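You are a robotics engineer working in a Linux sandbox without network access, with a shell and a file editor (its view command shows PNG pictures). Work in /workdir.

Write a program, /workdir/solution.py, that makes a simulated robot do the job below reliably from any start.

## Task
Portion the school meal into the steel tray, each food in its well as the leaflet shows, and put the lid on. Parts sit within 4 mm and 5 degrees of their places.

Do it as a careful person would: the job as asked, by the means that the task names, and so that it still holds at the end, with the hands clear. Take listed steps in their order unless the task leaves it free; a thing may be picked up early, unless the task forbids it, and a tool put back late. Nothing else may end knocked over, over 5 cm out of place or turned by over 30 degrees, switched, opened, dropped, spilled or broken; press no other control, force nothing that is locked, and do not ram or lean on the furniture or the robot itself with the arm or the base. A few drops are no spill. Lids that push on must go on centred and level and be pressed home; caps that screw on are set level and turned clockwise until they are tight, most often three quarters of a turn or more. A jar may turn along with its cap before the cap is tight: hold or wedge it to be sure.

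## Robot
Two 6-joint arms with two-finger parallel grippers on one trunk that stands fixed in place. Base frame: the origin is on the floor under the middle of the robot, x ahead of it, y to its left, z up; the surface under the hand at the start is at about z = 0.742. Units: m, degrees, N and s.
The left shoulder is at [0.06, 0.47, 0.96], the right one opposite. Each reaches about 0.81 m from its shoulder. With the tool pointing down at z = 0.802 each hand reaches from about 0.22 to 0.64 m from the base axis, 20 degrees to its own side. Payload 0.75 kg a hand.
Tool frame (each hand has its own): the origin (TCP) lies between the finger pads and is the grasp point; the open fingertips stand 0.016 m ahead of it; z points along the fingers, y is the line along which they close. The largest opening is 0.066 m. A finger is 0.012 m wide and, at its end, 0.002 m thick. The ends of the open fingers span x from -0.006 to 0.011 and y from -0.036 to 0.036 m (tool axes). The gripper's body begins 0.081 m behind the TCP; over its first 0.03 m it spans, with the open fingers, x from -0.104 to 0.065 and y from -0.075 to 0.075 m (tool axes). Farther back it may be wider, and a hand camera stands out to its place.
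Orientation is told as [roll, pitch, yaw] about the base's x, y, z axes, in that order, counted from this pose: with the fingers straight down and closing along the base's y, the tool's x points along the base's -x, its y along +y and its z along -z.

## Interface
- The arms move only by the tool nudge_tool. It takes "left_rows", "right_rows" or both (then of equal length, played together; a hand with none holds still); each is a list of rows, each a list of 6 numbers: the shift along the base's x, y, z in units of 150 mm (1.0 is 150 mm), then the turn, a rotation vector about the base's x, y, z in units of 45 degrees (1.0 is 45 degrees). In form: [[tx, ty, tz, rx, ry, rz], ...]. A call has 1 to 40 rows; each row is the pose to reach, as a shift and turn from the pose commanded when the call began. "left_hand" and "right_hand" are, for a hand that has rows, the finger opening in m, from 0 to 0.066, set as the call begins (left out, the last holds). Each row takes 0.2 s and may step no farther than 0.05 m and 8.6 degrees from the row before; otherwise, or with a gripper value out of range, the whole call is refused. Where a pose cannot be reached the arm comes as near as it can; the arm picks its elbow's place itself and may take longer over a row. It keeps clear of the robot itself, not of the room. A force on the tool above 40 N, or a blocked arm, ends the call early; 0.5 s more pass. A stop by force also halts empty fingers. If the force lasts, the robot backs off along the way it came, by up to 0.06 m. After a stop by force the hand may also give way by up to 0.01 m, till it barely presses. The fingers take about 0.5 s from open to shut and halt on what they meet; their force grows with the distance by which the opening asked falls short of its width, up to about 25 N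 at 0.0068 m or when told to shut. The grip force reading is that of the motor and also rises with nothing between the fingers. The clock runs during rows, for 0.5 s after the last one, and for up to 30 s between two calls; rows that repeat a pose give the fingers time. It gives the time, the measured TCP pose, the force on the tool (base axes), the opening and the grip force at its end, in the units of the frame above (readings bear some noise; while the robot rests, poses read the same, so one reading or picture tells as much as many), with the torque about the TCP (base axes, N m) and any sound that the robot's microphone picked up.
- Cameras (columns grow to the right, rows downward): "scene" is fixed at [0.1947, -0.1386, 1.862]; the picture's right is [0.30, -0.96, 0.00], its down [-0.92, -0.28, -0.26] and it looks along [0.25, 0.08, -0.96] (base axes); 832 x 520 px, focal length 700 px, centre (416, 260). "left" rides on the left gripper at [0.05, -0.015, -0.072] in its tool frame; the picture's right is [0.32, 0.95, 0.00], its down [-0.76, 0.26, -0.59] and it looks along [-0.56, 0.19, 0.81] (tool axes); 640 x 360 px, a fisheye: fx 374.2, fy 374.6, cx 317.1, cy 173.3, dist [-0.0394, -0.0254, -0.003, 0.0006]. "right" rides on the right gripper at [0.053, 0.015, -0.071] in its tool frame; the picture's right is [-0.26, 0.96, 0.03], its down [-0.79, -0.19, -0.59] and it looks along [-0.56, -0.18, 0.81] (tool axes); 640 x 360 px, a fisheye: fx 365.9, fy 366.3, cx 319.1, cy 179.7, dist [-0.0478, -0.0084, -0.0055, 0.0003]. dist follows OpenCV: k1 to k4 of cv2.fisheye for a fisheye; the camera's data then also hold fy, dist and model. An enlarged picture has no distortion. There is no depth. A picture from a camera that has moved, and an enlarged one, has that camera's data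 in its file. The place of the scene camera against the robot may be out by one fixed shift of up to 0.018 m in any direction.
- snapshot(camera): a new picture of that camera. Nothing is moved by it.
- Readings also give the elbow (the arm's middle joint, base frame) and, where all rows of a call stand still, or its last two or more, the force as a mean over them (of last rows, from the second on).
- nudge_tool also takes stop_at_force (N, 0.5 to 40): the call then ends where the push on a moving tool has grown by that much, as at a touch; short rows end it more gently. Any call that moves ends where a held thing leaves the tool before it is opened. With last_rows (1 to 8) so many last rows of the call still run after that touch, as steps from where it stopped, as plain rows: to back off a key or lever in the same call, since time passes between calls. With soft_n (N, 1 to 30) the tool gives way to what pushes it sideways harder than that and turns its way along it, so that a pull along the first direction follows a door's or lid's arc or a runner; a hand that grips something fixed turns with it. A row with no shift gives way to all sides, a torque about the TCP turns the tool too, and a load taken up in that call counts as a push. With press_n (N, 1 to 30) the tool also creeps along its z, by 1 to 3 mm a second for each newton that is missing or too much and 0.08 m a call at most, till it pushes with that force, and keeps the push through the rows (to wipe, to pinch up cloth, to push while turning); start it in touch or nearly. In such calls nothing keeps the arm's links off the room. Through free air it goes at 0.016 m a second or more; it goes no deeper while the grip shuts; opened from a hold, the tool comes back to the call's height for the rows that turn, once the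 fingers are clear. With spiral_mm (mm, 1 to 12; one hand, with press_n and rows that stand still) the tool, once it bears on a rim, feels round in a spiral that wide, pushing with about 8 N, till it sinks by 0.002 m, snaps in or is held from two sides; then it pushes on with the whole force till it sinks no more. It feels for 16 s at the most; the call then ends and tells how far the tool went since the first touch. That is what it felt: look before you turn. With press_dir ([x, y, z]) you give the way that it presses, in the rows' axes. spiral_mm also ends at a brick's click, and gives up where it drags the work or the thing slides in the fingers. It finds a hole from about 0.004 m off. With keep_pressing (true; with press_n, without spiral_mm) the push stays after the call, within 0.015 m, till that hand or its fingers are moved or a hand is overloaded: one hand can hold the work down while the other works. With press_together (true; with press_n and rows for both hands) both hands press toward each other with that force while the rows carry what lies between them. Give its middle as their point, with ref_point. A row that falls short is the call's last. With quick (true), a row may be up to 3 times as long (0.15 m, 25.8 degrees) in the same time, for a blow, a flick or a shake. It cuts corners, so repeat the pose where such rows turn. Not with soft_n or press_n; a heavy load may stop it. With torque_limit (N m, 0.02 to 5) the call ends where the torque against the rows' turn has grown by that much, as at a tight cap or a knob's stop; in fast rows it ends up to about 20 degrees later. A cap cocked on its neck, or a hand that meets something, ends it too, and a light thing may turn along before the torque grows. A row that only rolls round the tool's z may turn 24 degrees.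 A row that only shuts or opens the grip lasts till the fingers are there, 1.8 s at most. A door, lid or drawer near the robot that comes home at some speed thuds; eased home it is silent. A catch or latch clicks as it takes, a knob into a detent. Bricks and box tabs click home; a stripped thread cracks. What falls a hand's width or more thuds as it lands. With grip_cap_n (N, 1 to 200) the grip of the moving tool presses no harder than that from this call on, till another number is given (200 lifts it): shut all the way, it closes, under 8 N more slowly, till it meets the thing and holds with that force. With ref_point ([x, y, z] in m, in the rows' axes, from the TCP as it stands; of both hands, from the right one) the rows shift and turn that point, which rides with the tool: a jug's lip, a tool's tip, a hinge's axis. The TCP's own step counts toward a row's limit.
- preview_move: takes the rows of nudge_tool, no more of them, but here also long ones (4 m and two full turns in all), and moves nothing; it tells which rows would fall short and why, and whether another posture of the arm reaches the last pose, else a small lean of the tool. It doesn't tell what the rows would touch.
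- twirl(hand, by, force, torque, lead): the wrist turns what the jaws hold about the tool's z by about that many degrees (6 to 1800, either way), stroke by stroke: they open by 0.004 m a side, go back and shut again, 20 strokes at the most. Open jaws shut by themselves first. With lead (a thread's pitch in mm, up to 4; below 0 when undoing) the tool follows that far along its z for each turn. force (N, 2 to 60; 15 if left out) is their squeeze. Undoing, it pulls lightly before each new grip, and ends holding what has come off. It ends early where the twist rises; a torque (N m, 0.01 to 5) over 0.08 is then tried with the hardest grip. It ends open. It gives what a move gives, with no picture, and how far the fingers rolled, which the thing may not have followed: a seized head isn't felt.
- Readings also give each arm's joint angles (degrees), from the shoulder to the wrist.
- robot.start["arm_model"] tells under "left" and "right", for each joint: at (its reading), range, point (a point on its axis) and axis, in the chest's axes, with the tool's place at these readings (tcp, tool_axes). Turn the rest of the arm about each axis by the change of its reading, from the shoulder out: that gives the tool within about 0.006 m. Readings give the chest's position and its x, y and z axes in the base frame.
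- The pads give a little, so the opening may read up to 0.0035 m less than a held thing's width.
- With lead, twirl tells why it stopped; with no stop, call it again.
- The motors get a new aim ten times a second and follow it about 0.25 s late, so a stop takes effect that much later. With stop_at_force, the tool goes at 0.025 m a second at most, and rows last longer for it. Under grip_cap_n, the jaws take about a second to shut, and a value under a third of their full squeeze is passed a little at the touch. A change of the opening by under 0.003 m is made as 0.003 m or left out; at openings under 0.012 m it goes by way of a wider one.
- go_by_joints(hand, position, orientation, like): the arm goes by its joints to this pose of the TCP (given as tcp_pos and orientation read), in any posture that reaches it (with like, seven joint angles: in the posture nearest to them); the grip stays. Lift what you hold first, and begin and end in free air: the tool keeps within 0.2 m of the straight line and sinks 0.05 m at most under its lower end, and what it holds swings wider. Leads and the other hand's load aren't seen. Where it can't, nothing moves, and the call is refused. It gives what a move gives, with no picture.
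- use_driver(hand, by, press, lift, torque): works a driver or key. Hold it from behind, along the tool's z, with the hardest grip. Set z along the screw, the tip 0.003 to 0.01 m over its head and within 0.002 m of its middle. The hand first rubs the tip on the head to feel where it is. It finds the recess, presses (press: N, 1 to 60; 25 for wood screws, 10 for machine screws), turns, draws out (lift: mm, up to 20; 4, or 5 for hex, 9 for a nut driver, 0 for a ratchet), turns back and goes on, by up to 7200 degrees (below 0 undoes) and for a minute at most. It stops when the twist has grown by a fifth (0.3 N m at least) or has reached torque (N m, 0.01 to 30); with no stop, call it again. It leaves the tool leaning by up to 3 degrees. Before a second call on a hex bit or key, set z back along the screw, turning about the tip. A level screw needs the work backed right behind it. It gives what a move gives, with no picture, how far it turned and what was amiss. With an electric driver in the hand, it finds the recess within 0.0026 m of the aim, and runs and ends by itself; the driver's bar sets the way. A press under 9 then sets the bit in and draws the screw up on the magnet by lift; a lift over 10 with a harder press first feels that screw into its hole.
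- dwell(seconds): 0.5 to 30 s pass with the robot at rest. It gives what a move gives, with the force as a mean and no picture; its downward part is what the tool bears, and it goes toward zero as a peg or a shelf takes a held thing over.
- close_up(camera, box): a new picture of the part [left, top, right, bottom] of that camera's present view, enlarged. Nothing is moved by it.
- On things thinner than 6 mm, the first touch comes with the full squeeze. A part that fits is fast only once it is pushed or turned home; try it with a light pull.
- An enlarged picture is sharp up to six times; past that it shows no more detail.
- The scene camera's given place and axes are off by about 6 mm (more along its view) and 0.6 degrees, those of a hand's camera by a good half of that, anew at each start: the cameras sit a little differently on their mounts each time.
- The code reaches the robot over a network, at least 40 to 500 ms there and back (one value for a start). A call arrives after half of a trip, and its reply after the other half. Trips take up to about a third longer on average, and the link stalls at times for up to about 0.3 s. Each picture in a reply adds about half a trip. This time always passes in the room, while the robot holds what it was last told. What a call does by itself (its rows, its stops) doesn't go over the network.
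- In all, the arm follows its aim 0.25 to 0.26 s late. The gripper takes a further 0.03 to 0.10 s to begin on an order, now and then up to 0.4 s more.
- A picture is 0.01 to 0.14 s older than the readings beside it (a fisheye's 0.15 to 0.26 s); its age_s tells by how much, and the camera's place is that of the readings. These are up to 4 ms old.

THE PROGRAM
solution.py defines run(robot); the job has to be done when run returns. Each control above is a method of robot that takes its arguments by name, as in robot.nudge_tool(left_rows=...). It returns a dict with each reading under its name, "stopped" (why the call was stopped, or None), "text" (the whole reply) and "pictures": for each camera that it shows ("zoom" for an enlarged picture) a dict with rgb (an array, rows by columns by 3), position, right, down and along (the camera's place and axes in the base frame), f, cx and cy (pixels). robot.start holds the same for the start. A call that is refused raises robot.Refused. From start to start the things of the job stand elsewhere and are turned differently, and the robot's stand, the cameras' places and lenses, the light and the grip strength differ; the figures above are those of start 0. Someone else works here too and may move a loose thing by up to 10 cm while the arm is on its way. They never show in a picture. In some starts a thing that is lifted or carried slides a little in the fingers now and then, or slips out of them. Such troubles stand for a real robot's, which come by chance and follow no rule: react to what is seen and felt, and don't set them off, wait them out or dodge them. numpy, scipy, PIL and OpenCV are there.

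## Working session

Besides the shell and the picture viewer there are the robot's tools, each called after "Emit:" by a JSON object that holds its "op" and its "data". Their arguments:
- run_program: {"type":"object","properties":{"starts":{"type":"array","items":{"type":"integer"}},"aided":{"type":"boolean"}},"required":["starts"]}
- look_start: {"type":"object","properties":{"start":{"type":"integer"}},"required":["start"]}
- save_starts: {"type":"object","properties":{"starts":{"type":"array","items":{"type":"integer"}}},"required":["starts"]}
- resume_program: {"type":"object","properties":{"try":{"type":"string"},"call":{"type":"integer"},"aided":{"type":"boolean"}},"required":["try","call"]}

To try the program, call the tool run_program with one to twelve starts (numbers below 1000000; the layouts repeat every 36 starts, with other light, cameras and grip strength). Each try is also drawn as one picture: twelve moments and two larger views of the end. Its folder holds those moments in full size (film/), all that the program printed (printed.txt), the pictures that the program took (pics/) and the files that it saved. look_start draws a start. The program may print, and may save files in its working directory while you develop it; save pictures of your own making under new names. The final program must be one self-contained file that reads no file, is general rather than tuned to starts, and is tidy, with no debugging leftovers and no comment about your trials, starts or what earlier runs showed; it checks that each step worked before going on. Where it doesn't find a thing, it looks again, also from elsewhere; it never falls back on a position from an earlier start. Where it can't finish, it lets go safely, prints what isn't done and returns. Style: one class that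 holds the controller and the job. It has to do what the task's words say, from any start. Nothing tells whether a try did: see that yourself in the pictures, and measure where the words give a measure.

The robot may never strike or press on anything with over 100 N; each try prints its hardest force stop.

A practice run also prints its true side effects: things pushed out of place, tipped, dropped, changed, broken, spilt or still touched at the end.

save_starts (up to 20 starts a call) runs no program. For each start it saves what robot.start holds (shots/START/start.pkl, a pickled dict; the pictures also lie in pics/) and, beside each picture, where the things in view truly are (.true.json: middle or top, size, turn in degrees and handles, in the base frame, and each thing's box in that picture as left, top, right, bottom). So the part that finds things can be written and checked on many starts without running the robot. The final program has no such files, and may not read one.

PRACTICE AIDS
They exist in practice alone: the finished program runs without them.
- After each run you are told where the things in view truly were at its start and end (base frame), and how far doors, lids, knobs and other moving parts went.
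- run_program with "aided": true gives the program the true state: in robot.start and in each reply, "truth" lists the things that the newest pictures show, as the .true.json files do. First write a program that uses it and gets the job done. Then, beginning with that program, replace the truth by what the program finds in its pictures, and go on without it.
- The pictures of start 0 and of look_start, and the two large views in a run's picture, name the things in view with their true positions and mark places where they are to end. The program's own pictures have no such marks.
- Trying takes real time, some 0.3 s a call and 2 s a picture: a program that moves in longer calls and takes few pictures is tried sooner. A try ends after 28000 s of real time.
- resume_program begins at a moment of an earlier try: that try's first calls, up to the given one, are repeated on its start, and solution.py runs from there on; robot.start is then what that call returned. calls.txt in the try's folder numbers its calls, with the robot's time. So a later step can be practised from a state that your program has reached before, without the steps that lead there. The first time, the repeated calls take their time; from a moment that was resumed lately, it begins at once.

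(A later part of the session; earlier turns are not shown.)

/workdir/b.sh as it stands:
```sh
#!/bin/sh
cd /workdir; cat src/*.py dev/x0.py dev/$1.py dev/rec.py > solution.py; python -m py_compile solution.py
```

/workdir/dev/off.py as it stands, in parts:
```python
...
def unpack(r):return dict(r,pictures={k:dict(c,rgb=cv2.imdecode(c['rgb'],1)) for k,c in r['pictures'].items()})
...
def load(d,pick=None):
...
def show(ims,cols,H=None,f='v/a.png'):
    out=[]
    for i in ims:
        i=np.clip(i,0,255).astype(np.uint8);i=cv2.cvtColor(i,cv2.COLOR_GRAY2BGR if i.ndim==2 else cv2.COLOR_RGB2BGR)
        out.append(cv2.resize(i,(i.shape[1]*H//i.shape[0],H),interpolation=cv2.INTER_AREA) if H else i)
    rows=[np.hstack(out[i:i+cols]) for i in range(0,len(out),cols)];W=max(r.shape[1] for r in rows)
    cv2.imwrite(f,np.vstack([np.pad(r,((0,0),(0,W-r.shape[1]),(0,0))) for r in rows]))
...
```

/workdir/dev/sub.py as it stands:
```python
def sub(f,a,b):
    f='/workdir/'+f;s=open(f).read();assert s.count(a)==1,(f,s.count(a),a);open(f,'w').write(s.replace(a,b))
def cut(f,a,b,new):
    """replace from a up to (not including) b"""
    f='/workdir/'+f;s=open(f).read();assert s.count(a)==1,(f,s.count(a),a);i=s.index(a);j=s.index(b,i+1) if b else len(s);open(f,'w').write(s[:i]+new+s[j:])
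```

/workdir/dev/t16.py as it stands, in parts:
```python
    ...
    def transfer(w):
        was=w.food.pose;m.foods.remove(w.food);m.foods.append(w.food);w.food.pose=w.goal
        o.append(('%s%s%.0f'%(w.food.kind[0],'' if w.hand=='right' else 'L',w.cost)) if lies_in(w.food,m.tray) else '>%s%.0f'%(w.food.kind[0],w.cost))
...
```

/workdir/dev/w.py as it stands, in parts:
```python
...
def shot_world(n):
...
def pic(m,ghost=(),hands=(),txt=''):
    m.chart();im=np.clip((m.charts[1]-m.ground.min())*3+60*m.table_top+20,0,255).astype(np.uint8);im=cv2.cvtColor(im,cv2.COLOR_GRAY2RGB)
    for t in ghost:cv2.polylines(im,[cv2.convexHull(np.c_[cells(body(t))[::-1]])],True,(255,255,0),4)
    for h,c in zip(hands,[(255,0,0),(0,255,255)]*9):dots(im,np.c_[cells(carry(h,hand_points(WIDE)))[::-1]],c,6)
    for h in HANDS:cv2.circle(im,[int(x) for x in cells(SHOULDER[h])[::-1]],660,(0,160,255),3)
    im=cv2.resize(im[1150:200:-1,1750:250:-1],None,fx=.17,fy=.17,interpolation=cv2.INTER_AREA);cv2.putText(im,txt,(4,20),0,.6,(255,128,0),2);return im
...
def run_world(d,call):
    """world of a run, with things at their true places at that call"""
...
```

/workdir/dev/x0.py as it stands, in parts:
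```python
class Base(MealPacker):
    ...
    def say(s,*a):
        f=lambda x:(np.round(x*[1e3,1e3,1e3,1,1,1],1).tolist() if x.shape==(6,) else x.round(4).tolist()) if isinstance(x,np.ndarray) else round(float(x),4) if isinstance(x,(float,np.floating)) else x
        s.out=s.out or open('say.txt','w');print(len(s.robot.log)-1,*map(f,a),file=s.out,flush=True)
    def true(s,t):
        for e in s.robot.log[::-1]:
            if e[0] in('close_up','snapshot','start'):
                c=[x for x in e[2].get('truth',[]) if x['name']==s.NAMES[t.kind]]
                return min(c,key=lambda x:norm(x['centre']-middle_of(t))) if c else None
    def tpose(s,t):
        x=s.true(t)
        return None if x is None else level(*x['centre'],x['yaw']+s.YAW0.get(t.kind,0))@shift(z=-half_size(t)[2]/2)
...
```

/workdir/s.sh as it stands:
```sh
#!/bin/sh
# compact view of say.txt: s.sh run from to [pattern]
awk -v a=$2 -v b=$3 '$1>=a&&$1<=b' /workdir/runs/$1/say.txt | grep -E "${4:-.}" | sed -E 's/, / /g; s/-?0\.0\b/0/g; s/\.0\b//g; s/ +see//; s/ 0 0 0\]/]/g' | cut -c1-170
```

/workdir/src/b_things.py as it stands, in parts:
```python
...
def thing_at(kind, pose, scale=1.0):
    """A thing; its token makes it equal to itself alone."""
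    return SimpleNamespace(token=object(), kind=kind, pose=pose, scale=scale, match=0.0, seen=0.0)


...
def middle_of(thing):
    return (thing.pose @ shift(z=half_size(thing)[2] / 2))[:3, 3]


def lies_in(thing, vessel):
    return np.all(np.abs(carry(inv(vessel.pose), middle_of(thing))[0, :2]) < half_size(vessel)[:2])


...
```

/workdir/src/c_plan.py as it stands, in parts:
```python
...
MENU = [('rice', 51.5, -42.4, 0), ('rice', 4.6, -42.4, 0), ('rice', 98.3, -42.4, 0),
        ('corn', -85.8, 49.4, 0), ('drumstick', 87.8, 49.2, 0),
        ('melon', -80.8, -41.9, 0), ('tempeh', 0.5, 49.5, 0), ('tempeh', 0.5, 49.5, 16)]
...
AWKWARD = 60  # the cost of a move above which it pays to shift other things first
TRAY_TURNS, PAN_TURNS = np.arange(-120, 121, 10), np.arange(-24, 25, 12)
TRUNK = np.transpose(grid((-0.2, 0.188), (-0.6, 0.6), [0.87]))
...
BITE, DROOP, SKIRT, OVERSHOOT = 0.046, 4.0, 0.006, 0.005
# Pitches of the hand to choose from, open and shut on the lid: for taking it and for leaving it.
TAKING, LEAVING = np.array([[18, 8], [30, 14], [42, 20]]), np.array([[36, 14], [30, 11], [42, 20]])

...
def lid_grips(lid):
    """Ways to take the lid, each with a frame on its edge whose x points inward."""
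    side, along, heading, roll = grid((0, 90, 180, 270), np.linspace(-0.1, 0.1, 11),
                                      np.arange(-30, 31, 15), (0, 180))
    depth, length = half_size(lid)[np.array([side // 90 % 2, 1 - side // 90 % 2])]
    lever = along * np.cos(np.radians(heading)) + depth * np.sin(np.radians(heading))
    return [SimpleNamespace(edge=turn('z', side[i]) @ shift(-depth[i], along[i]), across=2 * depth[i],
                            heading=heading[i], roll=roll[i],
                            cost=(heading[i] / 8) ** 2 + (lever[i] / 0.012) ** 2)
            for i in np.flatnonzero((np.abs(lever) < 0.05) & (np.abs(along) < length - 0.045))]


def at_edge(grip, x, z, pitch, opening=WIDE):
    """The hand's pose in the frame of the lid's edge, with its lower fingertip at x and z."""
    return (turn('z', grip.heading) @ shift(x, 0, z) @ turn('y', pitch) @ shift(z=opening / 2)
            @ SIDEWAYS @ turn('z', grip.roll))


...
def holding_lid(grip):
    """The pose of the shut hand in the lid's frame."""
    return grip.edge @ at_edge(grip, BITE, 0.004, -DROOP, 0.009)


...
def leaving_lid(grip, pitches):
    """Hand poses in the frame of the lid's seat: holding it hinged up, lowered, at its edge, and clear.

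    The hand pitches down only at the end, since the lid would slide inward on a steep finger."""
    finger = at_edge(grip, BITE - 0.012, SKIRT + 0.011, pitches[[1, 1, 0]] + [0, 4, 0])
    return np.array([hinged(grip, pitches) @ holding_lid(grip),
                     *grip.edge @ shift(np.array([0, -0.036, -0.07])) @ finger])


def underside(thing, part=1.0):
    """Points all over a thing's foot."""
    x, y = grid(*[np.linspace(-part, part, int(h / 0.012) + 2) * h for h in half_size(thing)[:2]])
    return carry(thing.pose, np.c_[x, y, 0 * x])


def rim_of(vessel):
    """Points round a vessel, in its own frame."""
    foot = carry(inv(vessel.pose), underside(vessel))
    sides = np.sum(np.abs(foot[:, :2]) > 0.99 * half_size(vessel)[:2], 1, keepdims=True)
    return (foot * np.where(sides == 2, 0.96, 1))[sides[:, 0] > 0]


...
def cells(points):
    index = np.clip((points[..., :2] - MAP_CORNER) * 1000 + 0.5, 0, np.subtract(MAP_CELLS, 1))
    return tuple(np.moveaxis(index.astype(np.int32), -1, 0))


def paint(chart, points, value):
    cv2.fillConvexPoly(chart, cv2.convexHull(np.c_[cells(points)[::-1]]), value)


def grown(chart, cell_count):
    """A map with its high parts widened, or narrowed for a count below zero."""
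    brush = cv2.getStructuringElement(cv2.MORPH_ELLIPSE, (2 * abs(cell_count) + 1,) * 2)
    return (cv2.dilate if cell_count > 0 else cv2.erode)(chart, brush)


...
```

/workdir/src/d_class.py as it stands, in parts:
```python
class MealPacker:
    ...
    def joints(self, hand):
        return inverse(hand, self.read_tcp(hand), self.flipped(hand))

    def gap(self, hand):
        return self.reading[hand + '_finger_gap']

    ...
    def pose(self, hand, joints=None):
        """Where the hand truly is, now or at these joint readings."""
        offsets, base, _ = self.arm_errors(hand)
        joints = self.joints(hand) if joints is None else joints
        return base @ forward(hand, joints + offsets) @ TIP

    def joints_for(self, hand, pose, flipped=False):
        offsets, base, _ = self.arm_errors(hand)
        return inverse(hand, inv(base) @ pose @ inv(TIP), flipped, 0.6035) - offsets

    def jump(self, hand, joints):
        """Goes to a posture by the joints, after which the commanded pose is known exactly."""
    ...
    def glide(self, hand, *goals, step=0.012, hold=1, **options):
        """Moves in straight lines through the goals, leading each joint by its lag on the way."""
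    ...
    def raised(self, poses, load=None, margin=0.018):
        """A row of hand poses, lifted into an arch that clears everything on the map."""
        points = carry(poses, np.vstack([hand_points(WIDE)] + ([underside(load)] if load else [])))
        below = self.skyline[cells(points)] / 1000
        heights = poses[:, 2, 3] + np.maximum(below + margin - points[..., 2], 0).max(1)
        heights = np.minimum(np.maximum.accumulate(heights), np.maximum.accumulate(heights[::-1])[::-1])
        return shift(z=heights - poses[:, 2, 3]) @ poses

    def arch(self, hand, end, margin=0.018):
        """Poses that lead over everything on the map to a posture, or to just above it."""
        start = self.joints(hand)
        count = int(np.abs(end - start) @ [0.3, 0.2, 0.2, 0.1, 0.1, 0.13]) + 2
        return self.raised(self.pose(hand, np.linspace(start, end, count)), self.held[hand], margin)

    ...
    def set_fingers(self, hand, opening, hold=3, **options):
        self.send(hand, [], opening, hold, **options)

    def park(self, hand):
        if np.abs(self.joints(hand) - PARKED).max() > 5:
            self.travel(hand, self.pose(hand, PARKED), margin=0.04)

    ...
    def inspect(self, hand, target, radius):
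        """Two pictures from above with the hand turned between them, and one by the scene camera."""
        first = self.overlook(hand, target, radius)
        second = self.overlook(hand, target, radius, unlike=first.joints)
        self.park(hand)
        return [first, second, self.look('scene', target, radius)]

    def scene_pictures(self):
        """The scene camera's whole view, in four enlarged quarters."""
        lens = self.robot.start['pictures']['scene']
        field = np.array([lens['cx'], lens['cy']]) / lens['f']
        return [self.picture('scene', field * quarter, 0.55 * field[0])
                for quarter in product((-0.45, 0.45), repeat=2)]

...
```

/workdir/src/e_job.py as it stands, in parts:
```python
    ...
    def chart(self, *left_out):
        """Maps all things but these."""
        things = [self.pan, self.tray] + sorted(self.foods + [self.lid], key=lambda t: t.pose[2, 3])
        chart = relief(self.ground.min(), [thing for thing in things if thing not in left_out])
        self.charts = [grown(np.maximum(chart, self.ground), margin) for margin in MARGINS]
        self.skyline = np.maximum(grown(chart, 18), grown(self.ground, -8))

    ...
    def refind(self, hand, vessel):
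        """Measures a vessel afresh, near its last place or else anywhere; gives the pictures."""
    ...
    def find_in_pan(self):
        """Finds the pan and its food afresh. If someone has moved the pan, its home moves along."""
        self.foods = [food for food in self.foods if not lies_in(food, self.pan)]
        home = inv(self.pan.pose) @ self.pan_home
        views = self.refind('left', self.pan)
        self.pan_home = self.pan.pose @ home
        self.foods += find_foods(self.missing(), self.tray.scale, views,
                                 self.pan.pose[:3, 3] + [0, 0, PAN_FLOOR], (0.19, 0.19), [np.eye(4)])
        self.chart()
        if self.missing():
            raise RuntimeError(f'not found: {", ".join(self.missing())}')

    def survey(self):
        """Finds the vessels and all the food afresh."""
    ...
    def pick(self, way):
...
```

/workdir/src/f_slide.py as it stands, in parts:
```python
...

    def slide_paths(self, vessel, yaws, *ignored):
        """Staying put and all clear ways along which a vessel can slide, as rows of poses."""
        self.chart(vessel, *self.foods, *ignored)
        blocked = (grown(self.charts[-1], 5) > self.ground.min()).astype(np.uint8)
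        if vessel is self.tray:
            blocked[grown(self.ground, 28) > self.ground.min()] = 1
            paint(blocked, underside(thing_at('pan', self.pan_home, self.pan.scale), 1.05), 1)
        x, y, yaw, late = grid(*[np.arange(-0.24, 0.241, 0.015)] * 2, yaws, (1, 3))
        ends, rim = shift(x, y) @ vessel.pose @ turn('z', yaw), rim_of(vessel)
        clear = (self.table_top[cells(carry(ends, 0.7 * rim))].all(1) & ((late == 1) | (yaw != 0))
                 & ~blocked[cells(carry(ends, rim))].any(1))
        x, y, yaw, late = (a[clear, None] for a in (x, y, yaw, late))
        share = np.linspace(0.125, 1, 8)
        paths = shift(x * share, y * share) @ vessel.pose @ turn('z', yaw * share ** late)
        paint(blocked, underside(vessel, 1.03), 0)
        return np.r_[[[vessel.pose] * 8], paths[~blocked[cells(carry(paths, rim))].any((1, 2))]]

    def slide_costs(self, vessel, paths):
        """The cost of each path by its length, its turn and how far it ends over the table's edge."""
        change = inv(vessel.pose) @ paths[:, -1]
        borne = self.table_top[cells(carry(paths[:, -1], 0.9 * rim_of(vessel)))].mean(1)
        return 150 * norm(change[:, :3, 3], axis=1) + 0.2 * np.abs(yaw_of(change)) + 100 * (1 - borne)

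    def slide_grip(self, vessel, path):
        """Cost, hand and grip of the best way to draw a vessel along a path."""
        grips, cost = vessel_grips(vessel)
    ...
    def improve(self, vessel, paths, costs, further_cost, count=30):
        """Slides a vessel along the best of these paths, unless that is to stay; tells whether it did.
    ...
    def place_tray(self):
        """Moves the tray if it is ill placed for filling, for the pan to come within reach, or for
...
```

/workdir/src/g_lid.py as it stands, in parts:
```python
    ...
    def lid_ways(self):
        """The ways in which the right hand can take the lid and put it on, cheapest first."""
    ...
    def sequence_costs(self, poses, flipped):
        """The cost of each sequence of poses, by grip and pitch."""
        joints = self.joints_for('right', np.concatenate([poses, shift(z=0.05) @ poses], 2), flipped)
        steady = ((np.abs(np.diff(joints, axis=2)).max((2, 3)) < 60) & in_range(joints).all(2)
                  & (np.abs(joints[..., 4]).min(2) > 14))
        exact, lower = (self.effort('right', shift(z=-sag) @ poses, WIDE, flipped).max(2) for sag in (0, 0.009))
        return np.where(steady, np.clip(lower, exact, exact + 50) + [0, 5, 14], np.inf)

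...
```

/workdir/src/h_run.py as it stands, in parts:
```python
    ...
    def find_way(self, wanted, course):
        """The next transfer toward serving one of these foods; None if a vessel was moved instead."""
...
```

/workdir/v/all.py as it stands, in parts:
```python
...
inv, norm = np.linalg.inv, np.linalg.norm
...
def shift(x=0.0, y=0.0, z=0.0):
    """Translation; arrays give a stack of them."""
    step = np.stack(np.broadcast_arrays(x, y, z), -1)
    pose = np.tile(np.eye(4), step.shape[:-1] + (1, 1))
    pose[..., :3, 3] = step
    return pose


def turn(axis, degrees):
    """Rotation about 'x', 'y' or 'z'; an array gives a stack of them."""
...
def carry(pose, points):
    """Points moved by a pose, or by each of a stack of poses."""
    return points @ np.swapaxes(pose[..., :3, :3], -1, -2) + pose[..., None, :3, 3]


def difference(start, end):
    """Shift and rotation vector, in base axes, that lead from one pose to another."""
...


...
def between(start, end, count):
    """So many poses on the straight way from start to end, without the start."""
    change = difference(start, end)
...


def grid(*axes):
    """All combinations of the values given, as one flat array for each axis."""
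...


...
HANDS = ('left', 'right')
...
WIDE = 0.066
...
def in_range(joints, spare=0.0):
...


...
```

```bash
cd /workdir/dev; cat > t65.py <<'E'
from w import *
ims=[]
for n in map(int,sys.argv[1:]):
    m=shot_world(n);grips=lid_grips(m.lid);log=[];sc=m.sequence_costs
    def f(p,fl):r=sc(p,fl);log.append((p,fl,r));return r
    m.sequence_costs=f;W=m.lid_ways();print(n,len(grips),[(int(fl),int(np.isfinite(r.min(1)).sum())) for p,fl,r in log],len(W));why=Counter();ex=None
    for p,fl,r in log[2:]:
        tp,_,t=log[fl]
        for i in np.flatnonzero(np.isfinite(t.min(1)+r.min(1))):
            first,last=shift(z=.04)@tp[i,t[i].argmin(),-1],p[i,r[i].argmin(),0];held=thing_at('lid',inv(holding_lid(grips[i])),1.06*m.lid.scale)
            P=m.raised(np.array([first]+between(first,last,8)),held);J=m.joints_for('right',P,fl)
            k='high%s'%''.join('%d'%z for z in P[:,2,3]>1) if P[:,2,3].max()>1 else 'range' if not in_range(J).all() else 'turn' if np.abs(np.diff(J,axis=0)).max()>36 else 'ok';why[k]+=1
            c=t[i].min()+r[i].min()+grips[i].cost
            if ex is None or c<ex[0]:ex=c,P,held
    print('  ',dict(why));ims.append(pic(m,[thing_at('lid',p@ex[2].pose,m.lid.scale) for p in ex[1][::4]],ex[1][[0,-1]],str(n)) if ex else pic(m))
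show(ims,3,330)
E
python t65.py 0 21 25 20 10 11
```

```text
0 176 [(0, 33), (1, 19), (0, 0), (0, 0), (1, 0), (1, 0)] 0
   {}
21 168 [(0, 23), (1, 5), (0, 2), (0, 2), (1, 0), (1, 0)] 0
   {}
25 168 [(0, 30), (1, 10), (0, 3), (0, 3), (1, 0), (1, 0)] 0
   {}
20 176 [(0, 83), (1, 78), (0, 4), (0, 4), (1, 4), (1, 4)] 8
   {'ok': 8}
10 176 [(0, 58), (1, 66), (0, 46), (0, 46), (1, 44), (1, 44)] 12
   {'ok': 12, 'turn': 27, 'range': 7}
11 176 [(0, 68), (1, 64), (0, 6), (0, 6), (1, 6), (1, 6)] 12
   {'ok': 12}
```

View /workdir/v/a.png

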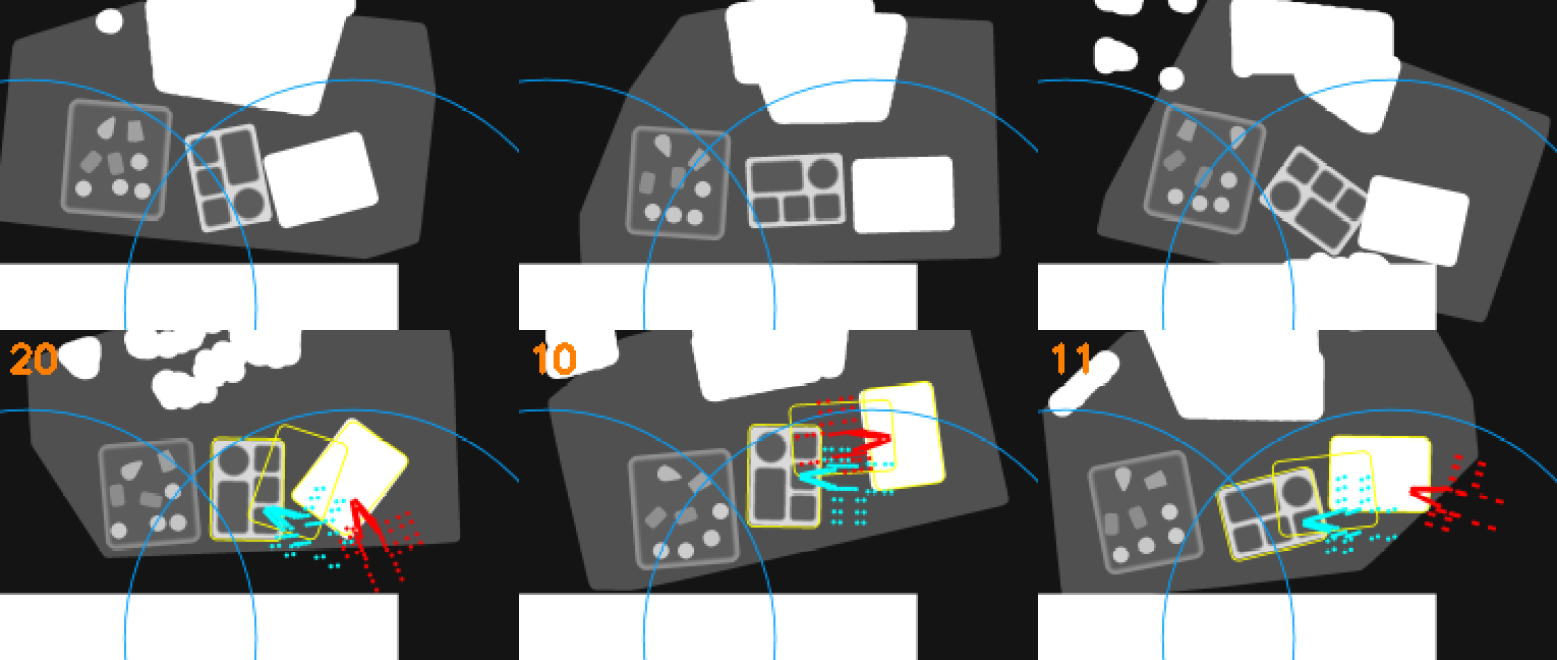

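```bash
cd /workdir/dev; cat > e_.py <<'E'
from sub import *
B,C,D,E,F,G,H=['src/'+f+'.py' for f in 'b_things c_plan d_class e_job f_slide g_lid h_run'.split()]
sub(C,"np.array([[36, 14], [30, 11], [42, 20]])","np.array([[20, 13], [28, 15], [38, 20]])")
sub(C,"""    finger = at_edge(grip, BITE - 0.012, SKIRT + 0.011, pitches[[1, 1, 0]] + [0, 4, 0])""","""    finger = at_edge(grip, 0.02, SKIRT + 0.011, np.maximum(pitches[0], [0, 0, 36]))""")
sub(C,"[0, -0.036, -0.07]","[0, -0.024, -0.055]")
sub(G,"+ [0, 5, 14]","+ [0, 6, 22]")
sub(E,"""        home = inv(self.pan.pose) @ self.pan_home
        views = self.refind('left', self.pan)
        self.pan_home = self.pan.pose @ home
""","""        before, views = self.pan.pose, self.refind('left', self.pan)
        if norm((self.pan.pose - before)[:3, 3]) > 0.03:
            self.pan_home = self.pan.pose @ inv(before) @ self.pan_home
""")
E
python e_.py; python t65.py 0 21 25 20 10 11 29 5
cat > x6.py <<'E'

class Dev(Base):
    def __init__(s,rec):
        import glob
        for f in glob.glob('/workdir/v/resume/*.pkl'):
            W=_pk.load(open(f,'rb'))
            if np.abs(np.subtract(W['reading']['right_tcp_pos'],rec.start['right_tcp_pos'])).max()<.002 and abs(W['reading']['time_s']-rec.start['time_s'])<2:break
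        else:raise SystemError('no world %s'%rec.start['time_s'])
        now=rec.start;rec.start=W.pop('start');super().__init__(rec);vars(s).update(W);s.reading=now
        for h in HANDS:s.jump(h,s.joints(h))
        s.chart()
    def set_up(s):pass
    def portion(s):pass
E
cat > mkr.py <<'E'
"""mkr run call: world for resuming at the last move before that call"""
from w import *
d,c=sys.argv[1],int(sys.argv[2]);L=pickle.load(open(d+'/log.pkl','rb'))['log']
while L[c][0]=='close_up':c-=1
m=run_world(d,c);W={k:v for k,v in vars(m).items() if k not in('robot','charts','skyline','say','note','saved')};W['start']=unpack(L[0][2])
os.makedirs('v/resume',exist_ok=True);pickle.dump(W,open('v/resume/%s_%d.pkl'%(d[5:],c),'wb'));print(d,c,m.reading['time_s'],[l for l in open(d+'/calls.txt') if l.split()[0].strip(':.')==str(c)][0][:80])
E
for s in 25 104 105 107; do c=$(grep -m1 " under " ../runs/027_start$s/say.txt | cut -d' ' -f1); python mkr.py runs/027_start$s $c; done; cd ..; ./b.sh x6
```

```text
0 176 [(0, 33), (1, 19), (0, 35), (0, 35), (1, 35), (1, 35)] 0
   {}
21 168 [(0, 23), (1, 5), (0, 33), (0, 33), (1, 28), (1, 28)] 15
   {'range': 11, 'ok': 15}
25 168 [(0, 30), (1, 10), (0, 7), (0, 7), (1, 4), (1, 4)] 0
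   {'high000011111': 1}
20 176 [(0, 83), (1, 78), (0, 50), (0, 50), (1, 44), (1, 44)] 94
   {'range': 1, 'ok': 94}
10 176 [(0, 58), (1, 66), (0, 74), (0, 74), (1, 76), (1, 76)] 46
   {'range': 25, 'ok': 46, 'turn': 27}
11 176 [(0, 68), (1, 64), (0, 34), (0, 34), (1, 28), (1, 28)] 34
   {'ok': 34, 'range': 2}
29 168 [(0, 37), (1, 34), (0, 37), (0, 37), (1, 36), (1, 36)] 5
   {'high011111111': 10}
5 176 [(0, 24), (1, 10), (0, 19), (0, 19), (1, 3), (1, 3)] 9
   {'range': 9, 'high001111110': 1, 'high001111100': 1, 'high000111000': 2, 'ok': 9}
runs/027_start25 490 1207.3 490 1207.3 s nudge_tool

runs/027_start104 647 1758.3 647 1758.3 s nudge_tool

runs/027_start105 731 1939.2 731 1939.2 s nudge_tool

runs/027_start107 586 1499.0 586 1499.0 s nudge_tool
```

```bash
cd /workdir/dev; cat > e_.py <<'E'
from sub import *
B,C,D,E,F,G,H=['src/'+f+'.py' for f in 'b_things c_plan d_class e_job f_slide g_lid h_run'.split()]
sub(C,"np.arange(-30, 31, 15), (0, 180))","np.arange(-45, 46, 15), (0, 180))")
sub(C,"np.abs(lever) < 0.05","np.abs(lever) < 0.07")
E
python e_.py; python t65.py 0 25 29 5; (python t16.py 0 29 21 &  python t16.py 25 5 31; wait)| sed -E 's/ >?[a-z]L?([0-9]|[12][0-9]|3[0-5])\b//g'; cd ..; ./b.sh x6
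```

```text
0 280 [(0, 52), (1, 32), (0, 54), (0, 54), (1, 53), (1, 53)] 0
   {}
25 256 [(0, 43), (1, 15), (0, 11), (0, 11), (1, 8), (1, 8)] 1
   {'high000011111': 2}
29 256 [(0, 57), (1, 52), (0, 54), (0, 54), (1, 48), (1, 48)] 6
   {'high011111111': 15}
5 280 [(0, 44), (1, 23), (0, 32), (0, 32), (1, 10), (1, 10)] 19
   {'range': 15, 'high001000000': 1, 'high001111110': 1, 'high001111100': 1, 'high000111000': 2, 'ok': 19}
25 >d50 13s lid 1 115
0 TRAY(-60,45,-20) dL51 30s lid 27 61 67
5 TRAY(30,60,30) PAN(-30,15,-12) >d37 PAN(30,-15,12) 33s lid 34 35 41
31 >d46 >t41 16s lid 35 24 46
29 TRAY(-135,75,40) TRAY(60,15,-10) >c44 PAN(-60,-45,12) PAN(60,45,-12) 65s lid 11 30 79
21 TRAY(0,30,0) 34s lid 22 29 39
```

Emit:
{"op": "resume_program", "data": {"try": "027_start25", "call": 490, "aided": true}}

```text
start 25: the program ran to its end; ended at 1641 s after 153 calls; force stops 0; side effects: none; picture: runs/028_start25/film.png
truly, at the start (base frame, m): school meal tray middle [0.371, -0.256, 0.771], turned 144.0 degrees; rice round middle [0.383, 0.153, 0.771], turned 67.0 degrees; rice round middle [0.363, 0.083, 0.771], turned -66.0 degrees; rice round middle [0.359, 0.02, 0.771], turned -50.0 degrees; tempeh block middle [0.487, 0.156, 0.761], turned -53.0 degrees; tempeh block middle [0.439, 0.072, 0.761], turned 157.0 degrees; fried drumstick middle [0.553, -0.024, 0.768], turned 164.0 degrees; corn cob piece middle [0.43, -0.001, 0.77], turned -148.0 degrees; watermelon piece middle [0.574, 0.118, 0.765], turned -114.0 degrees; school meal tray lid middle [0.312, -0.535, 0.803], turned 168.0 degrees; serving pan middle [0.463, 0.068, 0.76], turned -103.0 degrees; leaflet middle [0.706, -0.244, 0.88], turned -100.0 degrees
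truly, at the end (base frame, m): school meal tray middle [0.352, -0.233, 0.771], turned 162.0 degrees; rice round middle [0.283, -0.312, 0.77], turned 66.0 degrees; rice round middle [0.312, -0.225, 0.77], turned 114.0 degrees; rice round middle [0.297, -0.268, 0.77], turned -53.0 degrees; tempeh block middle [0.401, -0.249, 0.76], turned -110.0 degrees; tempeh block middle [0.399, -0.249, 0.777], turned 70.0 degrees; corn cob piece middle [0.426, -0.168, 0.77], turned -3.0 degrees; watermelon piece middle [0.34, -0.145, 0.764], turned 161.0 degrees; school meal tray lid middle [0.353, -0.231, 0.795], turned 161.0 degrees; lid stand middle [0.307, -0.55, 0.775], turned -93.0 degrees
Trouble: the lid is out of reach
Trouble: the lid is out of reach
Trouble: the lid is out of reach
The meal is packed.
```

```bash
cd /workdir; ./s.sh 028_start25 0 2000 "improve|slide|under|before|hooked| low|rim|out|press|proud|home|TROUBLE| down \[.*tray" | cut -c1-150
```

```text
16 improve tray 1 1 200 200
16 TROUBLE RuntimeError('the lid is out of reach') [('cover' 1760) ('way_under_lid' 1535)]
30 improve tray 1 1 200 200
30 TROUBLE RuntimeError('the lid is out of reach') [('cover' 1760) ('way_under_lid' 1535)]
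44 improve tray 1 1 200 200
44 TROUBLE RuntimeError('the lid is out of reach') [('cover' 1760) ('way_under_lid' 1535)]
58 improve tray 2 2 200 104.1673
58 slide tray right 20.7094 [-15 30 0 0 0 20] [0 -0.0962 0.0285]
74 under 62.0437 30 None [-0.1443 -0.02] 0 0 False [18 8] [28 15]
76 before [-0.8 0.3 -1.5 -0.3 0.2 -0.1]
77 under 62.0437 0.3636 0.3636 [-0.1443 -0.02] 0 0 False [18 8] [28 15]
93 down [-13.9 0.5 80.2 18 0 0] tray [0 0 0]
95 hooked [-7 -1.2 82.2 18 0 0] tray [-2 -7 0 0 0 1]
99 low [-0.3 -2.2 51.2 5 0 -1] tray [-2 -7 0 0 0 1]
101 rim [0.6 -1.9 48.2 4 0 -1] tray [-2 -7 0 0 0 1]
104 out [-0.6 -1.3 39.2 0 0 -1] tray [-2 -7 0 0 0 1]
113 press [-0.6 -1.3 39.2 0 0 -1] tray [-2 -7 0 0 0 1]
120 proud 0.0019 0.009 12.5
126 proud 0.0021 0.003 15.5
132 proud 0.0009 0.006 13.5
139 proud 0.0008 0.009 8.4
147 proud 0.0012 0.012 21.7
149 home [-2.2 0.3 39.2 0 0 -1] tray [-1 -6 0 0 0 1]
```

Emit:
{"op": "resume_program", "data": {"try": "027_start104", "call": 647, "aided": true}}

```text
start 104: the program ran to its end; ended at 2172 s after 144 calls; force stops 0; side effects: none; picture: runs/029_start104/film.png
truly, at the start (base frame, m): school meal tray middle [0.426, -0.216, 0.767], turned 105.0 degrees; rice round middle [0.377, 0.285, 0.767], turned 47.0 degrees; rice round middle [0.371, 0.187, 0.767], turned -53.0 degrees; rice round middle [0.364, 0.089, 0.767], turned -44.0 degrees; tempeh block middle [0.48, 0.264, 0.757], turned 20.0 degrees; tempeh block middle [0.465, 0.148, 0.757], turned 180.0 degrees; fried drumstick middle [0.559, 0.195, 0.764], turned 0.0 degrees; corn cob piece middle [0.43, 0.09, 0.766], turned 144.0 degrees; watermelon piece middle [0.565, 0.077, 0.761], turned -151.0 degrees; school meal tray lid middle [0.386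, -0.426, 0.8], turned -102.0 degrees; serving pan middle [0.473, 0.167, 0.756], turned -103.0 degrees
truly, at the end (base frame, m): school meal tray middle [0.415, -0.148, 0.767], turned 105.0 degrees; rice round middle [0.399, -0.109, 0.767], turned -27.0 degrees; rice round middle [0.31, -0.133, 0.767], turned 71.0 degrees; rice round middle [0.355, -0.123, 0.767], turned -49.0 degrees; tempeh block middle [0.429, -0.195, 0.773], turned -165.0 degrees; tempeh block middle [0.428, -0.197, 0.756], turned 14.0 degrees; fried drumstick middle [0.346, -0.221, 0.763], turned -166.0 degrees; corn cob piece middle [0.511, -0.173, 0.766], turned -150.0 degrees; watermelon piece middle [0.483, -0.086, 0.76], turned 105.0 degrees; school meal tray lid middle [0.418, -0.15, 0.792], turned -75.0 degrees
The meal is packed.
```

Emit:
{"op": "resume_program", "data": {"try": "027_start105", "call": 731, "aided": true}}

```text
start 105: the program ran to its end; ended at 2244 s after 108 calls; force stops 0; side effects: none; picture: runs/030_start105/film.png
truly, at the start (base frame, m): school meal tray middle [0.441, -0.159, 0.767], turned 176.0 degrees; rice round middle [0.288, 0.304, 0.768], turned 92.0 degrees; rice round middle [0.307, 0.232, 0.768], turned -32.0 degrees; rice round middle [0.326, 0.158, 0.768], turned -87.0 degrees; tempeh block middle [0.4, 0.337, 0.758], turned -62.0 degrees; tempeh block middle [0.372, 0.263, 0.758], turned -138.0 degrees; fried drumstick middle [0.467, 0.345, 0.764], turned -72.0 degrees; corn cob piece middle [0.419, 0.168, 0.767], turned -36.0 degrees; watermelon piece middle [0.503, 0.246, 0.761], turned -37.0 degrees; school meal tray lid middle [0.541, -0.377, 0.799], turned -99.0 degrees; serving pan middle [0.4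, 0.266, 0.757], turned -78.0 degrees; leaflet middle [0.729, 0.038, 0.868], turned -79.0 degrees; serving glove box middle [0.699, 0.409, 0.773], turned -70.0 degrees
truly, at the end (base frame, m): school meal tray middle [0.399, -0.125, 0.767], turned 97.0 degrees; rice round middle [0.299, -0.097, 0.767], turned -160.0 degrees; rice round middle [0.345, -0.09, 0.767], turned 110.0 degrees; rice round middle [0.388, -0.085, 0.767], turned -155.0 degrees; tempeh block middle [0.405, -0.175, 0.757], turned 7.0 degrees; tempeh block middle [0.405, -0.174, 0.773], turned -173.0 degrees; fried drumstick middle [0.321, -0.186, 0.763], turned -173.0 degrees; corn cob piece middle [0.49, -0.163, 0.766], turned 145.0 degrees; watermelon piece middle [0.473, -0.074, 0.76], turned 97.0 degrees; school meal tray lid middle [0.401, -0.124, 0.791], turned -83.0 degrees
The meal is packed.
```

```bash
cd /workdir; for r in 029_start104 030_start105; do ./s.sh $r 0 2000 "improve|slide|under|hooked| low|rim|out|press|proud|home|TROUBLE| down \[.*tray" | cut -c1-150; done; cd dev; python - <<'E'
from w import *
m=run_world('runs/027_start25',490);m.chart();im=np.clip((m.charts[1]-m.ground.min())*3+60*m.table_top+20,0,255).astype(np.uint8)[1100:250:-1,1550:400:-1]
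show([im,cv2.cvtColor(cv2.imread(sorted(glob.glob('runs/028_start25/film/*'))[-1]),cv2.COLOR_BGR2RGB)],2,420)
E
```

```text
16 under 13.6261 30 None [-0.04 0.1086] 15 180 False [18 8] [28 15]
20 under 37.4602 43.2727 81.8182 [0.06 0.1086] -15 0 False [18 8] [38 20]
24 under 37.4602 31.2727 31.2727 [0.06 0.1086] -15 0 False [18 8] [38 20]
40 down [0 -15.5 76.6 22 0 0] tray [0 0 0 0 0 -0.2]
42 hooked [2.1 -7.8 78.6 21 0 0] tray [1 -3 0 0 0 -0.2]
46 low [3.5 -10.2 51.6 7 0 -1] tray [1 -3 0 0 0 -0.2]
48 rim [1.5 -13.9 42.6 2 0 -2] tray [1 -3 0 0 0 -0.2]
51 out [1.5 -13.9 42.6 2 0 -2] tray [1 -3 0 0 0 -0.2]
60 press [1.5 -13.9 42.6 2 0 -2] tray [1 -3 0 0 0 -0.2]
64 proud 0.0059 0 11
70 proud 0.0063 0.006 9.3
79 proud 0.0021 0.012 8.8
85 proud 0.0018 0.006 10.7
98 press [-1.4 2.4 40.6] tray [1 -4 0 0 0 -0.2]
104 proud 0.0014 0.006 14.7
112 proud 0.0014 0.012 9.3
120 proud 0.0012 0.012 8.7
127 proud 0.0009 0.009 14.7
138 proud 0.0011 0.021 20.4
140 home [-2.4 2.7 40.6] tray [2 -2 0 0 0 -0.2]
18 under 6.1108 30 None [-0.02 -0.1063] -15 0 False [18 8] [20 13]
21 under 23.1666 83.6364 174.1818 [-0.08 -0.1063] -15 0 False [18 8] [20 13]
24 under 23.1666 41.8182 41.8182 [-0.08 -0.1063] -15 0 False [18 8] [20 13]
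39 down [-1.2 -9.9 65.3 16 0 0] tray [0 0 0]
41 hooked [1.6 -3.2 67.3 16 0 0] tray [0 -5 0 0 0 1]
46 low [1 -0.1 50.3 6 0 0] tray [0 -5 0 0 0 1]
48 rim [1.1 0.9 47.3 5 0 0] tray [0 -5 0 0 0 1]
51 out [1 -0.1 39.3 0 0 -1] tray [0 -5 0 0 0 1]
60 press [1 -0.1 39.3 0 0 -1] tray [0 -5 0 0 0 1]
70 proud 0.0004 0.015 9.1
77 proud 0.0008 0.006 9.1
83 proud 0.0008 0.006 13.6
91 proud 0.0003 0.012 11.2
102 proud 0.0006 0.021 20.5
104 home [-2.1 -0.7 39.3] tray [3 -1 0]
```

View /workdir/v/a.png

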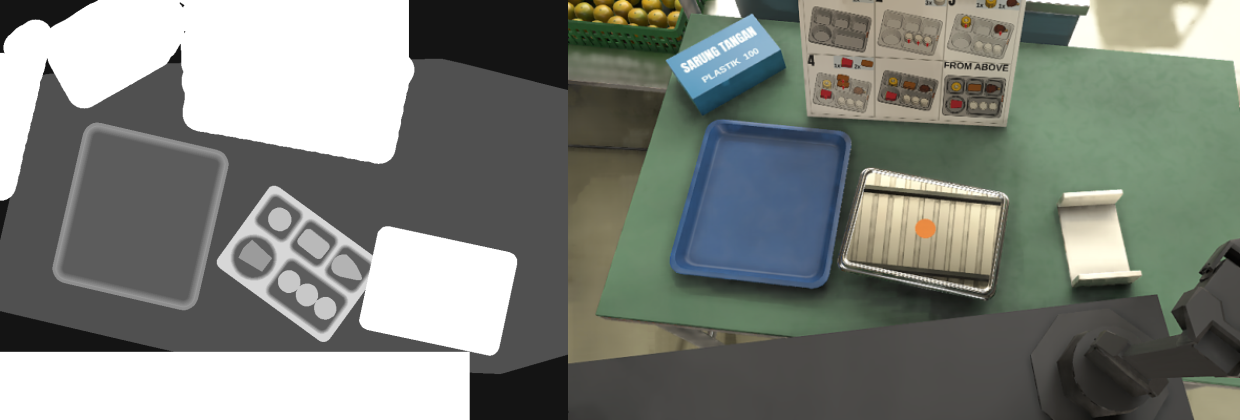

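```bash
cd /workdir/dev; cat > e_.py <<'E'
from sub import *
B,C,D,E,F,G,H=['src/'+f+'.py' for f in 'b_things c_plan d_class e_job f_slide g_lid h_run'.split()]
sub(C,"TRAY_TURNS, PAN_TURNS = np.arange(-120, 121, 10), np.arange(-24, 25, 12)","""# The shifts and turns by which a vessel may slide; the small ones lie closer together.
SLIDES, TRAY_TURNS = 0.07 * np.sinh(np.linspace(-1.9, 1.9, 31)), 33 * np.sinh(np.linspace(-2, 2, 27))
PAN_TURNS = np.arange(-24, 25, 8)""")
cut(F,"    def slide_paths","    def slide_costs",'''    def slide_paths(self, vessel, yaws, *ignored):
        """Staying put and all clear ways along which a vessel can slide, as rows of poses.

        The tray may pass under the lid's overhang, and keeps out of the pan's home."""
        self.chart(vessel, self.lid, *self.foods, *ignored)
        blocked = (grown(self.charts[-1], 3) > self.ground.min()).astype(np.uint8)
        if vessel is self.tray:
            blocked[grown(self.ground, 28) > self.ground.min()] = 1
            paint(blocked, underside(thing_at('pan', self.pan_home, self.pan.scale), 1.03), 1)
        on_the_way, rim = blocked.copy(), rim_of(vessel)
        paint(blocked, underside(self.lid, 1.06), 1)
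        paint(on_the_way, underside(self.lid, 0.9), 1)
        paint(on_the_way, underside(vessel, 1.03), 0)
        paths, share = [[[vessel.pose] * 8]], np.linspace(0.125, 1, 8)
        for yaw, late in product(yaws, (1, 3)):
            x, y = grid(SLIDES, SLIDES)
            ends = shift(x, y) @ vessel.pose @ turn('z', yaw)
            clear = (self.table_top[cells(carry(ends, 0.7 * rim))].all(1)
                     & ~blocked[cells(carry(ends, rim))].any(1))
            ways = (shift(np.outer(x[clear], share), np.outer(y[clear], share)) @ vessel.pose
                    @ turn('z', yaw * share ** late))
            paths.append(ways[~on_the_way[cells(carry(ways, rim))].any((1, 2))])
        return np.concatenate(paths)

''')
E
python e_.py; (python t16.py 0 29 21 &  python t16.py 25 5 31; wait)| sed -E 's/ >?[a-z]L?([0-9]|[12][0-9]|3[0-5])\b//g'
python - <<'E'
from w import *
for d,c in(('runs/027_start25',490),('runs/027_start108',440)):
    m=run_world(d,c);m.say=print;m.slide=lambda v,p:print(difference(v.pose,p[-1]))
    m.improve(m.tray,m.slide_paths(m.tray,TRAY_TURNS),0,m.lid_cost)
m.find_in_pan=lambda:None;w=m.find_way([f for f in m.foods if f.kind=='drumstick'],4);print(w and w.cost)
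E
cat > x7.py <<'E'

class Dev(Base):
    def portion(s):
        s.survey();s.place_tray();rng=np.random.default_rng(int(1e6*s.tray.pose[0,3]))
        for c in range(8):
            for _ in range(3):
                way=s.find_way([f for f in s.foods if f.kind==MENU[c][0] and not hasattr(f,'gone')],c)
                if way and (lies_in(thing_at('rice',way.goal),s.tray) or rng.random()<.25):break
                if way:
                    s.missing=lambda:[];s.transfer(way);del s.missing
            h=way.hand;s.pick(way);held=s.held[h]
            P=s.arch(h,s.joints_for(h,way.goal@inv(held.pose)));k=min(int(rng.uniform(0,1.25)*len(P)),len(P)-1)
            s.glide(h,*P[:k+1],step=.035);s.set_fingers(h,s.gap(h)+.006);s.held[h]=None
            f=thing_at(held.kind,s.pose(h)@held.pose,held.scale);s.glide(h,shift(z=.04)@s.pose(h),opening=WIDE);s.park(h)
            s.scene_pictures();t=s.true(f)
            if t is None:s.say('lost',f.kind);continue
            f.pose=s.G@s.tpose(f);f.gone=1;s.foods.append(f);s.chart()
            s.say('dropped',f.kind,k/len(P),np.array(t['centre']),t['tilt'],t['foot_top_z'][0]-(inv(s.G)@s.tray.pose)[2,3],bool(lies_in(f,s.tray)),bool(lies_in(f,s.pan)))
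            s.inspect(h,middle_of(f),.09)
        s.find_in_pan=lambda:None
    def find_in_pan(s):
        if not s.foods:super().find_in_pan()
    def run(s):s.set_up();s.portion()
E
cd ..; ./b.sh x7
```

```text
25 TRAY(37,18,28) >d50 27s lid 31 50 63
0 TRAY(-58,27,-16) PAN(-58,-27,0 l38) >d54 d42 PAN(58,27,0) 46s lid 22 72 113
5 TRAY(47,37,43) PAN(-27,-0,-8) >d37 PAN(27,0,8) 36s lid 18 13 40
31 >d46 >t41 18s lid 35 24 46
29 TRAY(-132,84,43) TRAY(47,-0,-10) >c44 PAN(-84,-37,-0) PAN(84,37,-0) 90s lid 10 30 78
21 TRAY(-18,18,0) 60s lid 20 29 50
improve tray 55 11 193.1856970309063 96.2268937120235
[ 0.03  0.02  0.    0.    0.   15.78]
improve tray 313 11 72.78692859958532 72.78692859958532
improve pan 2744 6 593.8256484664196 170.55155750576614
[-0.01 -0.    0.    0.    0.    0.  ]
None
```

Emit:
{"op": "run_program", "data": {"starts": [109,110,111,114], "aided": true}}

```text
start 109: the program ran to its end; ended at 1083 s after 321 calls; force stops 0; side effects: the hand isn't clear of wj melon; picture: runs/031_start109/film.png
truly, at the start (base frame, m): school meal tray middle [0.461, -0.2, 0.758], turned -75.0 degrees; rice round middle [0.333, 0.206, 0.758], turned 37.0 degrees; rice round middle [0.337, 0.151, 0.758], turned 144.0 degrees; rice round middle [0.339, 0.067, 0.758], turned -163.0 degrees; tempeh block middle [0.433, 0.223, 0.749], turned -17.0 degrees; tempeh block middle [0.438, 0.142, 0.749], turned 66.0 degrees; fried drumstick middle [0.515, 0.162, 0.755], turned 34.0 degrees; corn cob piece middle [0.413, 0.034, 0.758], turned 170.0 degrees; watermelon piece middle [0.511, 0.073, 0.752], turned -78.0 degrees; school meal tray lid middle [0.539, -0.507, 0.79], turned 156.0 degrees; serving pan middle [0.429, 0.132, 0.748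], turned -88.0 degrees
truly, at the end (base frame, m): school meal tray middle [0.461, -0.2, 0.758], turned -75.0 degrees; rice round middle [0.565, -0.217, 0.758], turned -8.0 degrees; rice round middle [0.474, -0.26, 0.758], turned -133.0 degrees; rice round middle [0.523, -0.229, 0.758], turned 155.0 degrees; tempeh block middle [0.43, 0.223, 0.749], turned -18.0 degrees; tempeh block middle [0.434, 0.142, 0.749], turned 66.0 degrees; fried drumstick middle [0.345, 0.057, 0.755], turned 30.0 degrees; corn cob piece middle [0.41, 0.033, 0.758], turned 168.0 degrees; watermelon piece middle [0.309, 0.084, 0.766], turned -148.0 degrees; school meal tray lid middle [0.539, -0.507, 0.79], turned 156.0 degrees; serving pan middle [0.425, 0.132, 0.748], turned -88.0 degrees
Traceback (most recent call last):
  File "solution.py", line 1889, in run
    try:m.run()
        ~~~~~^^
  File "solution.py", line 1868, in run
    def run(s):s.set_up();s.portion()
                          ~~~~~~~~~^^
  File "solution.py", line 1856, in portion
    h=way.hand;s.pick(way);held=s.held[h]
               ~~~~~~^^^^^
  File "solution.py", line 1290, in pick
    raise RuntimeError(f'the {food.kind} is no longer where it was')
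RuntimeError: the melon is no longer where it was

start 110: the program ran to its end; ended at 1038 s after 272 calls; force stops 0; side effects: none; picture: runs/031_start110/film.png
truly, at the start (base frame, m): school meal tray middle [0.593, -0.12, 0.768], turned -64.0 degrees; rice round middle [0.362, 0.231, 0.769], turned -65.0 degrees; rice round middle [0.351, 0.123, 0.769], turned -179.0 degrees; rice round middle [0.377, 0.051, 0.769], turned -37.0 degrees; tempeh block middle [0.437, 0.239, 0.759], turned -47.0 degrees; tempeh block middle [0.449, 0.168, 0.759], turned 152.0 degrees; fried drumstick middle [0.589, 0.154, 0.765], turned 119.0 degrees; corn cob piece middle [0.492, 0.113, 0.768], turned 27.0 degrees; watermelon piece middle [0.527, 0.262, 0.762], turned 177.0 degrees; school meal tray lid middle [0.741, -0.439, 0.799], turned -24.0 degrees; serving pan middle [0.468, 0.173, 0.758], turned -73.0 degrees
truly, at the end (base frame, m): school meal tray middle [0.509, -0.168, 0.768], turned 22.0 degrees; rice round middle [0.506, -0.064, 0.809], turned -18.0 degrees; rice round middle [0.503, -0.061, 0.77], turned -158.0 degrees; rice round middle [0.521, -0.098, 0.767], turned -51.0 degrees; tempeh block middle [0.424, 0.223, 0.759], turned -47.0 degrees; tempeh block middle [0.436, 0.151, 0.759], turned 151.0 degrees; fried drumstick middle [0.575, 0.136, 0.765], turned 119.0 degrees; corn cob piece middle [0.471, -0.111, 0.805], turned 14.0 degrees; watermelon piece middle [0.515, 0.244, 0.762], turned 176.0 degrees; school meal tray lid middle [0.741, -0.439, 0.799], turned -24.0 degrees
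Traceback (most recent call last):
  File "solution.py", line 1889, in run
    try:m.run()
        ~~~~~^^
  File "solution.py", line 1868, in run
    def run(s):s.set_up();s.portion()
                          ~~~~~~~~~^^
  File "solution.py", line 1852, in portion
    way=s.find_way([f for f in s.foods if f.kind==MENU[c][0] and not hasattr(f,'gone')],c)
  File "solution.py", line 1741, in find_way
    raise RuntimeError(f'no way was found to serve the {MENU[course][0]}')
RuntimeError: no way was found to serve the drumstick

start 111: the program ran to its end; ended at 1236 s after 403 calls; force stops 0; side effects: none; picture: runs/031_start111/film.png
truly, at the start (base frame, m): school meal tray middle [0.589, -0.205, 0.766], turned 7.0 degrees; rice round middle [0.346, 0.169, 0.767], turned -84.0 degrees; rice round middle [0.353, 0.057, 0.767], turned -65.0 degrees; rice round middle [0.462, 0.016, 0.767], turned 8.0 degrees; tempeh block middle [0.454, 0.156, 0.757], turned -166.0 degrees; tempeh block middle [0.436, 0.089, 0.757], turned -114.0 degrees; fried drumstick middle [0.55, 0.165, 0.763], turned 114.0 degrees; corn cob piece middle [0.368, -0.023, 0.766], turned 179.0 degrees; watermelon piece middle [0.538, 0.027, 0.76], turned 112.0 degrees; school meal tray lid middle [0.534, -0.544, 0.798], turned 113.0 degrees; serving pan middle [0.447, 0.084, 0.756], turned -82.0 degrees
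truly, at the end (base frame, m): school meal tray middle [0.543, -0.229, 0.766], turned 22.0 degrees; rice round middle [0.383, 0.033, 0.767], turned -94.0 degrees; rice round middle [0.423, 0.002, 0.767], turned -75.0 degrees; rice round middle [0.464, 0.015, 0.767], turned 8.0 degrees; tempeh block middle [0.377, -0.008, 0.767], turned -172.0 degrees; tempeh block middle [0.494, -0.104, 0.794], turned 20.0 degrees; fried drumstick middle [0.425, -0.094, 0.766], turned 55.0 degrees; corn cob piece middle [0.531, -0.321, 0.765], turned 102.0 degrees; watermelon piece middle [0.609, -0.285, 0.759], turned 22.0 degrees; school meal tray lid middle [0.534, -0.544, 0.798], turned 113.0 degrees

start 114: the program ran to its end; ended at 1472 s after 513 calls; force stops 0; side effects: none; picture: runs/031_start114/film.png
truly, at the start (base frame, m): school meal tray middle [0.525, -0.151, 0.752], turned -80.0 degrees; rice round middle [0.514, 0.091, 0.752], turned 128.0 degrees; rice round middle [0.424, 0.104, 0.752], turned -23.0 degrees; rice round middle [0.434, 0.025, 0.752], turned 121.0 degrees; tempeh block middle [0.472, 0.199, 0.742], turned -31.0 degrees; tempeh block middle [0.489, 0.141, 0.742], turned 15.0 degrees; fried drumstick middle [0.557, 0.209, 0.748], turned 67.0 degrees; corn cob piece middle [0.381, 0.178, 0.751], turned 39.0 degrees; watermelon piece middle [0.589, 0.141, 0.745], turned -16.0 degrees; school meal tray lid middle [0.575, -0.437, 0.783], turned 127.0 degrees; serving pan middle [0.489, 0.141, 0.741], turned -73.0 degrees
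truly, at the end (base frame, m): school meal tray middle [0.497, -0.186, 0.752], turned -39.0 degrees; rice round middle [0.591, -0.14, 0.751], turned 106.0 degrees; rice round middle [0.437, -0.059, 0.751], turned -66.0 degrees; rice round middle [0.518, -0.082, 0.751], turned 115.0 degrees; tempeh block middle [0.443, -0.022, 0.765], turned 19.0 degrees; tempeh block middle [0.463, -0.129, 0.761], turned -129.0 degrees; fried drumstick middle [0.5, -0.068, 0.783], turned 60.0 degrees; corn cob piece middle [0.407, -0.22, 0.75], turned -11.0 degrees; watermelon piece middle [0.512, -0.19, 0.753], turned -127.0 degrees; school meal tray lid middle [0.575, -0.437, 0.783], turned 127.0 degrees
```

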